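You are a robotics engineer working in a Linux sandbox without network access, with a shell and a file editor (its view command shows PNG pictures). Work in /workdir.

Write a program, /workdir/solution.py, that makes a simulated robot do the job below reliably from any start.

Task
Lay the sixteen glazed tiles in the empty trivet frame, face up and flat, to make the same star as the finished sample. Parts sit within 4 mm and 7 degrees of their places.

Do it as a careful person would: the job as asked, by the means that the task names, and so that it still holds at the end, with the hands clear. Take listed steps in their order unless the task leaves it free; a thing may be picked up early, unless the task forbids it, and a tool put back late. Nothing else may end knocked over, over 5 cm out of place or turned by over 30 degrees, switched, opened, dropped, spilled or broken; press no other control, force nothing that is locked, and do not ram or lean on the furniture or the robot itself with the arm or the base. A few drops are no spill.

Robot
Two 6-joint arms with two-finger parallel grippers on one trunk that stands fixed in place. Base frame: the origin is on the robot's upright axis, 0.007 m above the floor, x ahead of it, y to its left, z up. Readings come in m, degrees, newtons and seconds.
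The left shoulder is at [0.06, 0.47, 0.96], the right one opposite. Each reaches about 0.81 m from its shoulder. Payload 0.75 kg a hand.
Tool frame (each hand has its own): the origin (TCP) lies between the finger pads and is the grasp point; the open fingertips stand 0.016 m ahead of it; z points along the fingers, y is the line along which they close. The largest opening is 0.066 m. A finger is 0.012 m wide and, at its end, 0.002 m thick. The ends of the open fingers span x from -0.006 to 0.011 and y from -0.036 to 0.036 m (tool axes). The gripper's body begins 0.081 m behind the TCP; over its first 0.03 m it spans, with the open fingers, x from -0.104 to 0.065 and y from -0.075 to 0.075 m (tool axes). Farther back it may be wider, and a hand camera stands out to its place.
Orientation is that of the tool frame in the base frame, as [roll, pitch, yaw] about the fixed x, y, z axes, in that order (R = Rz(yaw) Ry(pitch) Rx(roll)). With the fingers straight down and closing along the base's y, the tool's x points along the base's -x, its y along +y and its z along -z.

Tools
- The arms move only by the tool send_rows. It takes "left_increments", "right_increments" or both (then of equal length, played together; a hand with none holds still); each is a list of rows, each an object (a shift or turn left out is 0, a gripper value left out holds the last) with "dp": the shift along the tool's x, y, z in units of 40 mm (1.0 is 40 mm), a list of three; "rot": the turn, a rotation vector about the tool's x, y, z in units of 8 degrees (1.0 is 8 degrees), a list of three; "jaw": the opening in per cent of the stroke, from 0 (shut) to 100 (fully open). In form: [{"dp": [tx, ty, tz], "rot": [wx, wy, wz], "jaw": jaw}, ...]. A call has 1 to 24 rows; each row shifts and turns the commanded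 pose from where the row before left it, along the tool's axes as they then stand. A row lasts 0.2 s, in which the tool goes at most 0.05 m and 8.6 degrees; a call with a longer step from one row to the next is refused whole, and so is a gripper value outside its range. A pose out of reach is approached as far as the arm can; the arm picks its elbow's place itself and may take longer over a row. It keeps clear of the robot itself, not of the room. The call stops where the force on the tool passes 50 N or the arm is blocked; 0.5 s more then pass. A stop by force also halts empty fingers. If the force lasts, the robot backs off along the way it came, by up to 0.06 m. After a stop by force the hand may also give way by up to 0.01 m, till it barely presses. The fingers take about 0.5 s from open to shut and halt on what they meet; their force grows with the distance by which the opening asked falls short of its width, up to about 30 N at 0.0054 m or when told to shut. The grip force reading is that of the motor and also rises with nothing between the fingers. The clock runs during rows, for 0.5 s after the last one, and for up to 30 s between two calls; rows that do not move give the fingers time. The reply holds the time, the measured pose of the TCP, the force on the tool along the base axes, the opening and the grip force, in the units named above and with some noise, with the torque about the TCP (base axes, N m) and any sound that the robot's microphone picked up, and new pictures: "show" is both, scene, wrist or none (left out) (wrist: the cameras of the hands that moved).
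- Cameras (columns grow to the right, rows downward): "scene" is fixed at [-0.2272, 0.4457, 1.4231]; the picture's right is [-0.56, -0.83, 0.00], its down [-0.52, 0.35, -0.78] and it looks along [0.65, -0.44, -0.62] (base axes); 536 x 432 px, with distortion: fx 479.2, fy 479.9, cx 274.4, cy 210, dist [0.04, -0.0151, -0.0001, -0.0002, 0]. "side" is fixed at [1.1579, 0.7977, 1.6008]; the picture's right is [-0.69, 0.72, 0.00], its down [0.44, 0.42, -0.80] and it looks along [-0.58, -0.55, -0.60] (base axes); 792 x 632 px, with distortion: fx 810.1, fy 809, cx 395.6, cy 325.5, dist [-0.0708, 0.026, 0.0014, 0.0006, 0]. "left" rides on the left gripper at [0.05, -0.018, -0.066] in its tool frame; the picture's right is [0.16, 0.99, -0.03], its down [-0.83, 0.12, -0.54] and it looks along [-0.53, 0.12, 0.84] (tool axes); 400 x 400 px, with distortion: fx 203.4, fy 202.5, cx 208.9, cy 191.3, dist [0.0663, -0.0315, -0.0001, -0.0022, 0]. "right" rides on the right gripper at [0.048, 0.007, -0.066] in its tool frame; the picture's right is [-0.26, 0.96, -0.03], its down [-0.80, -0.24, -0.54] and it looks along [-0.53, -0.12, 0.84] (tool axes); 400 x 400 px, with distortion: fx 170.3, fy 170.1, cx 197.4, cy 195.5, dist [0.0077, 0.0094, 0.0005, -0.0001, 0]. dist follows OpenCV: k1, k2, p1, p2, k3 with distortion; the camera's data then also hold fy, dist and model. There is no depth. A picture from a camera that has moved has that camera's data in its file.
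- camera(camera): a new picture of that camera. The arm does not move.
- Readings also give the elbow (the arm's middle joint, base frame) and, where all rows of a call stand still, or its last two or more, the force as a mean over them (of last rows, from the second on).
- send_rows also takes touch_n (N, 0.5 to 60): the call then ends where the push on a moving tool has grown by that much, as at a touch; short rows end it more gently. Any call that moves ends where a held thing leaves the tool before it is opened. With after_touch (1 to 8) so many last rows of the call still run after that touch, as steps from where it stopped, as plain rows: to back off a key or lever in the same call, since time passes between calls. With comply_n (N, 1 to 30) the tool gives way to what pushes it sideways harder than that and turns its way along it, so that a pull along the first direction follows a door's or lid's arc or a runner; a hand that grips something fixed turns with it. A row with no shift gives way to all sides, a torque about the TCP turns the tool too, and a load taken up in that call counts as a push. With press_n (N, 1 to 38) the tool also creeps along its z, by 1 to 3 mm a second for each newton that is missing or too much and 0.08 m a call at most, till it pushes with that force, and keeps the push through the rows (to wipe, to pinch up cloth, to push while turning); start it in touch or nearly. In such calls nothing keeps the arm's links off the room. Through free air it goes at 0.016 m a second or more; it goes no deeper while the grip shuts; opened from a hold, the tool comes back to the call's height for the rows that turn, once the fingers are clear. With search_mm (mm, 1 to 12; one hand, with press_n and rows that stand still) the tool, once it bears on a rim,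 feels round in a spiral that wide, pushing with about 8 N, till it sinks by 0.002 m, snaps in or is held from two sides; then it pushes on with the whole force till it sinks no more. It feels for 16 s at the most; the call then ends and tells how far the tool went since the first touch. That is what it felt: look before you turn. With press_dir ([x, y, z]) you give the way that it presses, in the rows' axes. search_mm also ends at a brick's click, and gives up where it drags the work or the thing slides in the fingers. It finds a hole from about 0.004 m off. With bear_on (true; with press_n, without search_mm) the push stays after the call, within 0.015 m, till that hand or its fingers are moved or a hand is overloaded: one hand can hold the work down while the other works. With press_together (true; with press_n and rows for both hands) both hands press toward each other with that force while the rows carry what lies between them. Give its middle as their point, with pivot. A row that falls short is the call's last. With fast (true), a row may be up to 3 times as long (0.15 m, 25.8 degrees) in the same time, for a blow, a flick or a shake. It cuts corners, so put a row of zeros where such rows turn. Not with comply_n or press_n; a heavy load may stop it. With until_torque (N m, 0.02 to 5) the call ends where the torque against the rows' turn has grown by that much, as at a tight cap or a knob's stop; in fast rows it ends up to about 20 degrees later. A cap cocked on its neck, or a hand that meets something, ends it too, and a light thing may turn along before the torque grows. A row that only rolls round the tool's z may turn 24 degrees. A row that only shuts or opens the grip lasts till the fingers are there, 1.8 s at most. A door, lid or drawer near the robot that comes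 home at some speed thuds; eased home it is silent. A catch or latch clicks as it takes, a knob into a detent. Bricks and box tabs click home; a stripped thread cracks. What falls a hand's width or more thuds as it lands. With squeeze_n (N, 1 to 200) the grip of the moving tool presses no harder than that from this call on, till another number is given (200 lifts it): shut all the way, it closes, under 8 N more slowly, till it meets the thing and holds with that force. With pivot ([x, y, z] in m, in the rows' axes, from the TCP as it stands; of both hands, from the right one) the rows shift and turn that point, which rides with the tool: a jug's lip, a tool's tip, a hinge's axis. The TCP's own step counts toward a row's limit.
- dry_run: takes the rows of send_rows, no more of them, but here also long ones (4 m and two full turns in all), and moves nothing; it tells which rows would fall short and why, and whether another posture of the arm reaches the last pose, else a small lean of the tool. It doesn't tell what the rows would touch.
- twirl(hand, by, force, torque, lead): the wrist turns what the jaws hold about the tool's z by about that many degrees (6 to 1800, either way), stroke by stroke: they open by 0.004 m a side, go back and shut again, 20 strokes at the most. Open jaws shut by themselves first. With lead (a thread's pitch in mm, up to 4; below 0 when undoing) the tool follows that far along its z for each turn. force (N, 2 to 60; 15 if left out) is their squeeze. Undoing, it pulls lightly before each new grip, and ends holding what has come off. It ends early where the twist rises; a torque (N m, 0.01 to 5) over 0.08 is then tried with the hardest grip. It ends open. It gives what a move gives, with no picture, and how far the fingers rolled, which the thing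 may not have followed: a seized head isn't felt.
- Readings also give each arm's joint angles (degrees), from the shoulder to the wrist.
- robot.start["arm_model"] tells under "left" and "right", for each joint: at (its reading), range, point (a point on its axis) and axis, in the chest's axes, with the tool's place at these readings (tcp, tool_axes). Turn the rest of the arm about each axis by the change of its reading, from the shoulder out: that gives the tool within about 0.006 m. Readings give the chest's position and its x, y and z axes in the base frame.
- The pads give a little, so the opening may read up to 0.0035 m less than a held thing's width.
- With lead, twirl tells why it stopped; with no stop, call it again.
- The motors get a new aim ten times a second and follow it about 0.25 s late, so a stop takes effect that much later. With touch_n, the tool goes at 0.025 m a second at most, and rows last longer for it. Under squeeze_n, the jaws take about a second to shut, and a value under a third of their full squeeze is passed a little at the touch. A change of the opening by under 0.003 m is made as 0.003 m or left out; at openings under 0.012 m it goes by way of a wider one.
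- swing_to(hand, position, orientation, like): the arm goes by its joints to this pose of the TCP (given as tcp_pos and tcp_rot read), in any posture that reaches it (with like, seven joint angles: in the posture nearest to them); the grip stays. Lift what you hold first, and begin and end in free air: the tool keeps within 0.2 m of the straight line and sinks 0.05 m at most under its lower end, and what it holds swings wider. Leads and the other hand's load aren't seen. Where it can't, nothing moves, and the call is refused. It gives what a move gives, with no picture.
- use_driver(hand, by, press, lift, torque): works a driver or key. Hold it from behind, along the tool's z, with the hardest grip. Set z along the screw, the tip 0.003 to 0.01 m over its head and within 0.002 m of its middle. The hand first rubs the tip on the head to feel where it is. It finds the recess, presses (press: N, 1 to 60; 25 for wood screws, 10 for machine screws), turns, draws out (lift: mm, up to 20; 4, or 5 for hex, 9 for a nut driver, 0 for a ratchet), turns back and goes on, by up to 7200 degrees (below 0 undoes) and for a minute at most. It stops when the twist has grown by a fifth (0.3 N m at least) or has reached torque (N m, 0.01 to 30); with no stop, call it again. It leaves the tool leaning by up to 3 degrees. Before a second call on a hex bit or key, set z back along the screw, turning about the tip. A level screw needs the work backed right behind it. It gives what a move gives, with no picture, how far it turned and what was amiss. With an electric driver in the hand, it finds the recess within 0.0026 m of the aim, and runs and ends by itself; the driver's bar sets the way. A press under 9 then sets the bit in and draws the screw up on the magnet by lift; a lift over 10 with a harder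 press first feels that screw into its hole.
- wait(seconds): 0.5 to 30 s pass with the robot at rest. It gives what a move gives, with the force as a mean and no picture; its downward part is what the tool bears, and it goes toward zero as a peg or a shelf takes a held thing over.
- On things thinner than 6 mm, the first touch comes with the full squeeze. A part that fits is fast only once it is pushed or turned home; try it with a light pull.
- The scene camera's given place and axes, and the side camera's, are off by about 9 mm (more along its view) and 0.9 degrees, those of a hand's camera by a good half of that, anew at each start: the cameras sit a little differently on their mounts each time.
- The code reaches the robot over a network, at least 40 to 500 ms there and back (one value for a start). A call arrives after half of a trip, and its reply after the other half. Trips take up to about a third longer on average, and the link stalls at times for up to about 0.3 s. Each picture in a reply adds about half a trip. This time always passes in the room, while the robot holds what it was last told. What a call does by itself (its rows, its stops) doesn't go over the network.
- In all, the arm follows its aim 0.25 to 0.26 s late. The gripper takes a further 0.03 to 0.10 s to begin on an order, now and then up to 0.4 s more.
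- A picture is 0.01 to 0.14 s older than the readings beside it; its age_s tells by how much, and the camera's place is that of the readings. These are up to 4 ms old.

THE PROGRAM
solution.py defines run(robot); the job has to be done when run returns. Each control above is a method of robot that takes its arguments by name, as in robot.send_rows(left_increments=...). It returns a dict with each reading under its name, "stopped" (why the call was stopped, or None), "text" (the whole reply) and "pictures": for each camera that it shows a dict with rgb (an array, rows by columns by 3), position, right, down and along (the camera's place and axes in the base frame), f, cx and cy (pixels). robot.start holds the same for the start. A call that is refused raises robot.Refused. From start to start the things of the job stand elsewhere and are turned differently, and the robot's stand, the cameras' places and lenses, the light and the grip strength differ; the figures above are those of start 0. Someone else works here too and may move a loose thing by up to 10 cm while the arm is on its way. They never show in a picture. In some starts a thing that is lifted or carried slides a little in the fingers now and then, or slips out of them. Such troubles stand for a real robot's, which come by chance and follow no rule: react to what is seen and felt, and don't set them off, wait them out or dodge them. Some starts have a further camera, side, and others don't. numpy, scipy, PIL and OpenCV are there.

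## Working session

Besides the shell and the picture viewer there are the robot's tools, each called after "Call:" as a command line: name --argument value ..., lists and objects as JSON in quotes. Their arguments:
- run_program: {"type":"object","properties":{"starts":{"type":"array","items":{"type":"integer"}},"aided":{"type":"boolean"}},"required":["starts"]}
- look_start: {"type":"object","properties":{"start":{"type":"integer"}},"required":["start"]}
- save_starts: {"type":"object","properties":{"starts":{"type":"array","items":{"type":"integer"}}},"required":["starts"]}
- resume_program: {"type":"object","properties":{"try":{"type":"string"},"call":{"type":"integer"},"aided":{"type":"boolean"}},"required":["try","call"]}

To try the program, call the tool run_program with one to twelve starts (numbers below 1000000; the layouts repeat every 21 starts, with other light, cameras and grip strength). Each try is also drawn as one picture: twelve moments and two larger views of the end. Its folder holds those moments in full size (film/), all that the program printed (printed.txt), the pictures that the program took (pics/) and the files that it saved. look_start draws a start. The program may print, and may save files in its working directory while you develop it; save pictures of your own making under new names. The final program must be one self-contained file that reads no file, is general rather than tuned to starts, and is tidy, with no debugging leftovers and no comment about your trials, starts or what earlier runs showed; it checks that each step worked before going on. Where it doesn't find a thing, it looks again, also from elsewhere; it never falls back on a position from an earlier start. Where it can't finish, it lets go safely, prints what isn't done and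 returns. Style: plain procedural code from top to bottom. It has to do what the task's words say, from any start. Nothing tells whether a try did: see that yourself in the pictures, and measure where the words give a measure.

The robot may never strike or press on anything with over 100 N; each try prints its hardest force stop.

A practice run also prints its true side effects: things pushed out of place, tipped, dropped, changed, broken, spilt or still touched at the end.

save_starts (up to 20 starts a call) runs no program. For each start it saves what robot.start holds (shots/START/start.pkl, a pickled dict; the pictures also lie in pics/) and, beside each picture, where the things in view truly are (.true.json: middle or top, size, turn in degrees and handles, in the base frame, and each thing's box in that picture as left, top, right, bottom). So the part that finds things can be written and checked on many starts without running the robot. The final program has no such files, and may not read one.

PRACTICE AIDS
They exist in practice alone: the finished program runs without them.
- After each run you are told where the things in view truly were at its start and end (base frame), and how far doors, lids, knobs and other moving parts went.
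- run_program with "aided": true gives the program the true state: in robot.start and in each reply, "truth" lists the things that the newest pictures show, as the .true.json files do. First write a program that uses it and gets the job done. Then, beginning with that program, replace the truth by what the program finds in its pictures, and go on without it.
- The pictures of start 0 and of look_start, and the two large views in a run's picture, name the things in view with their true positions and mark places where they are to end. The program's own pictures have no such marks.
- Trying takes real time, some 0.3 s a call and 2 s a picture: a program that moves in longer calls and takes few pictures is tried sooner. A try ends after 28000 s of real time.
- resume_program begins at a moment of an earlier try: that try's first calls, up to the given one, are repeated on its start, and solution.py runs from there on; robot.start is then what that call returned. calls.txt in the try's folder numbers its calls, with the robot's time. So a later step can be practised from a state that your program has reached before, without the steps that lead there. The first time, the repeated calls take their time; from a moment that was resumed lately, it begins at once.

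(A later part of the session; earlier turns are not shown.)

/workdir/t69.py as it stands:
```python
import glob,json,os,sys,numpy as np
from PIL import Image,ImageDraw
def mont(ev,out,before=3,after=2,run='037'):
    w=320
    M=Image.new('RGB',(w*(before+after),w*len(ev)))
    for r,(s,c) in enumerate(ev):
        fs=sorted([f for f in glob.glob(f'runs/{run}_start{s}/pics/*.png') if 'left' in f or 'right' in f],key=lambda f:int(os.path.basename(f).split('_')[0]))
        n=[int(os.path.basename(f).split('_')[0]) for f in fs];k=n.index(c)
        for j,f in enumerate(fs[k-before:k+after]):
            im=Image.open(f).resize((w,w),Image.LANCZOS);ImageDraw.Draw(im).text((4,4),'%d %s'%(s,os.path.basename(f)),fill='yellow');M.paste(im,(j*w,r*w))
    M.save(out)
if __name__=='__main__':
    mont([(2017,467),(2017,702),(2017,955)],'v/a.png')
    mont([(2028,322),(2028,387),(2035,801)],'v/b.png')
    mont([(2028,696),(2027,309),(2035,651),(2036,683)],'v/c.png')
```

View /workdir/v/end38.png

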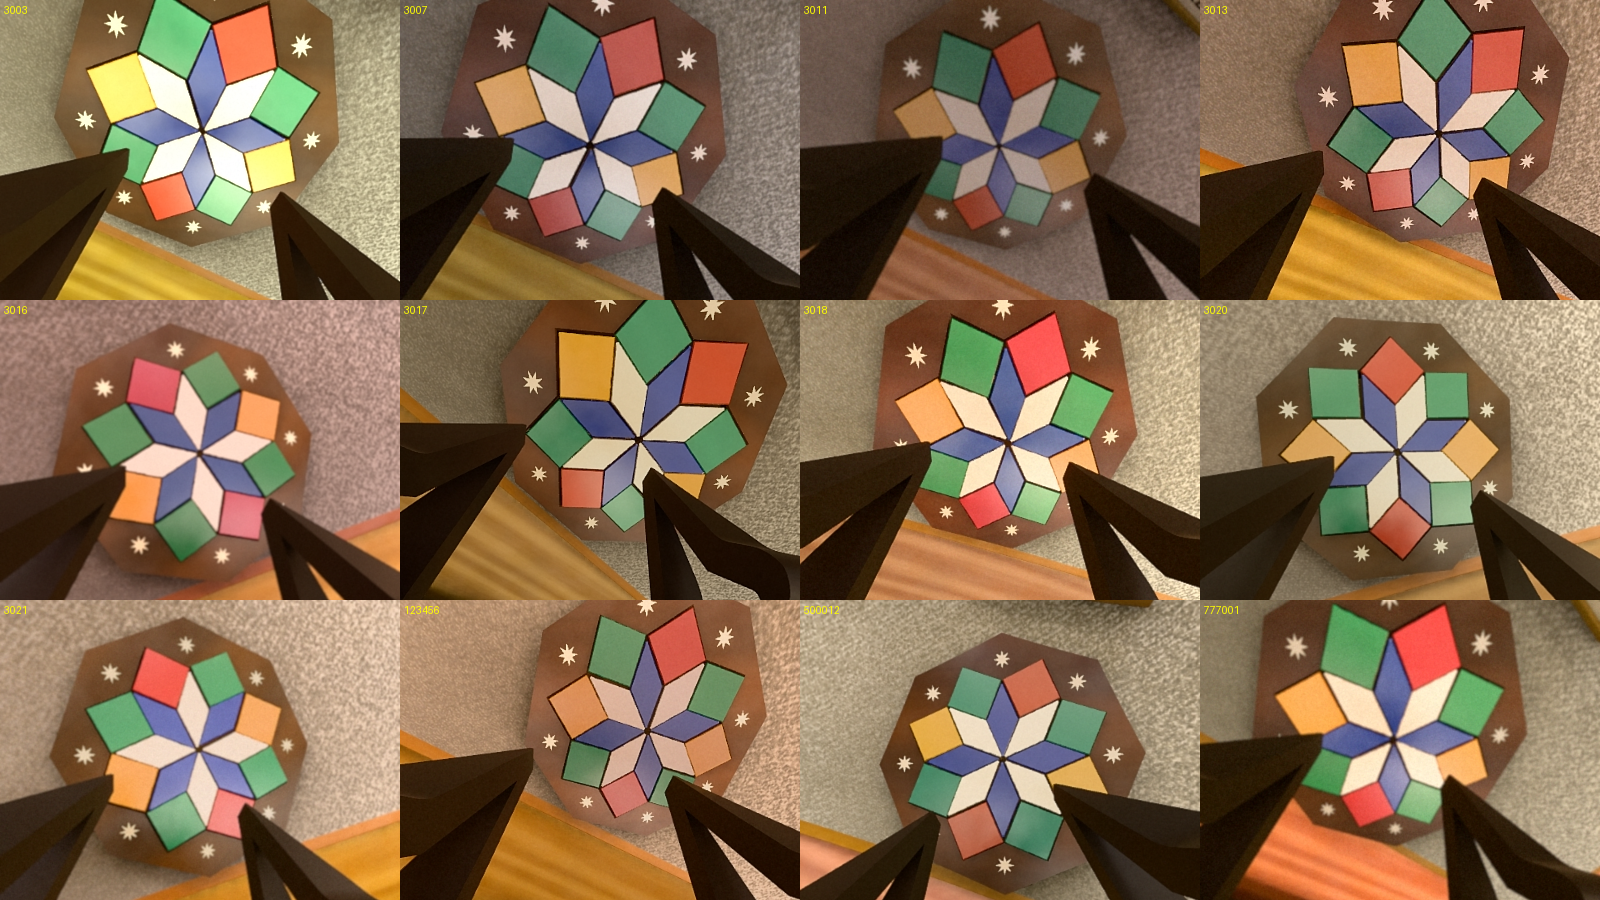

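```bash
cd /workdir && python3 -c "
from t69 import *
mont([(3007,801),(3013,211),(3020,170),(777001,214)],'v/c.png',2,1,'038')
import ast
src=open('solution.py').read();t=ast.parse(src)
used={n.id for n in ast.walk(t) if isinstance(n,ast.Name) and isinstance(n.ctx,ast.Load)}
top=[n.name for n in t.body if hasattr(n,'name')]+[x.id for n in t.body if isinstance(n,ast.Assign) for x in n.targets]
print('unused',[n for n in top if n not in used])
"; grep -n -i -E "print\(|import |truth|pickle|\bopen\(|earlier run|start [0-9]" solution.py
```

```text
unused ['run']
11:from collections import Counter
12:from contextlib import suppress
13:from itertools import product
15:import cv2
16:import numpy as np
17:from numpy.linalg import inv, norm
18:from scipy.optimize import least_squares, linear_sum_assignment
19:from scipy.spatial.transform import Rotation
1730:            print("The %s arm could not be taken back: %s" % (arm["name"], trouble))
1756:        print("All sixteen tiles are laid.")
1758:        print("Not done, with %d of the sixteen tiles laid: %s." % (len(job["laid"]), trouble))
```

View /workdir/v/c.png

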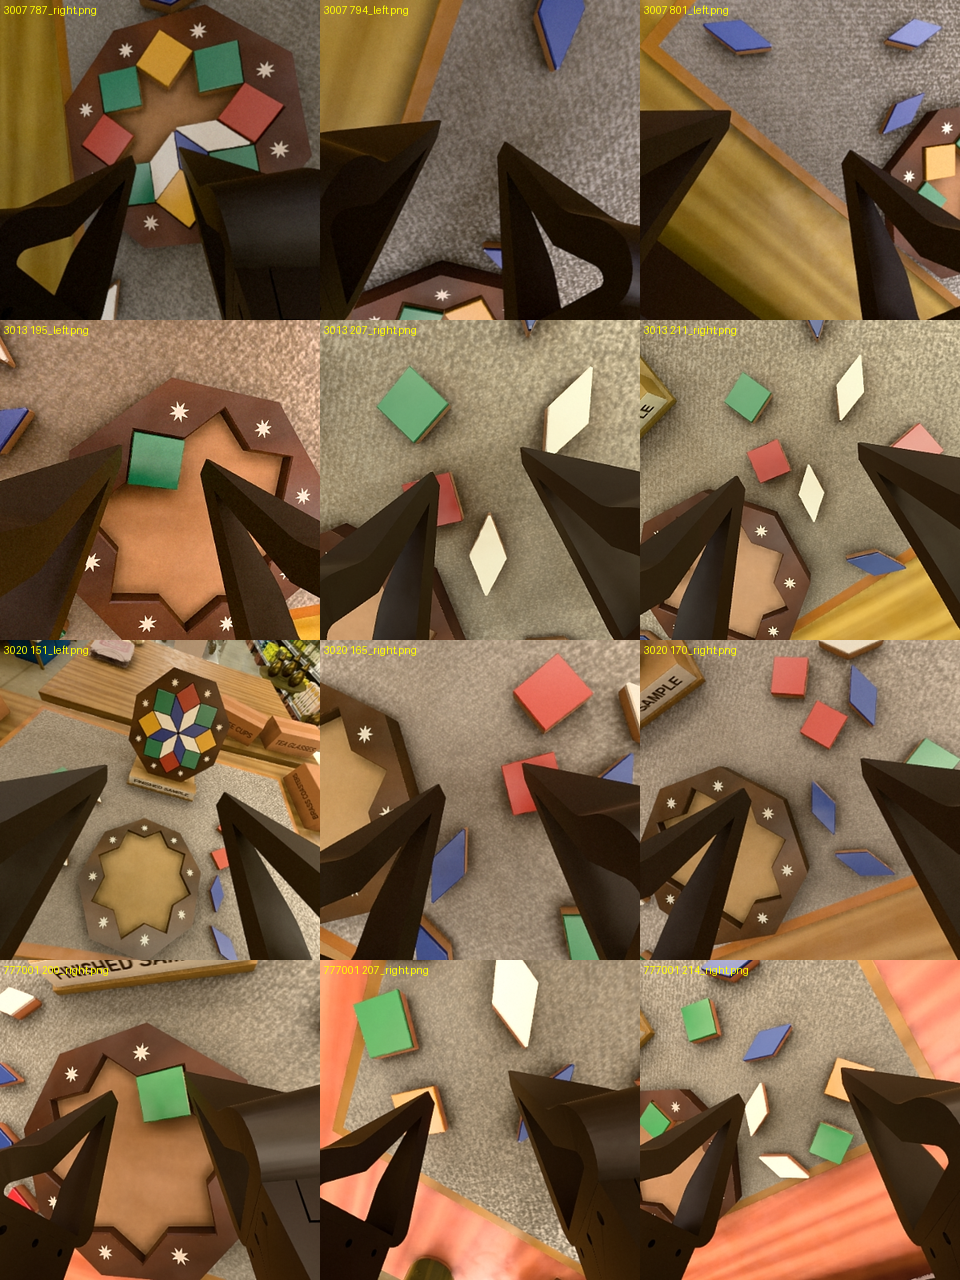

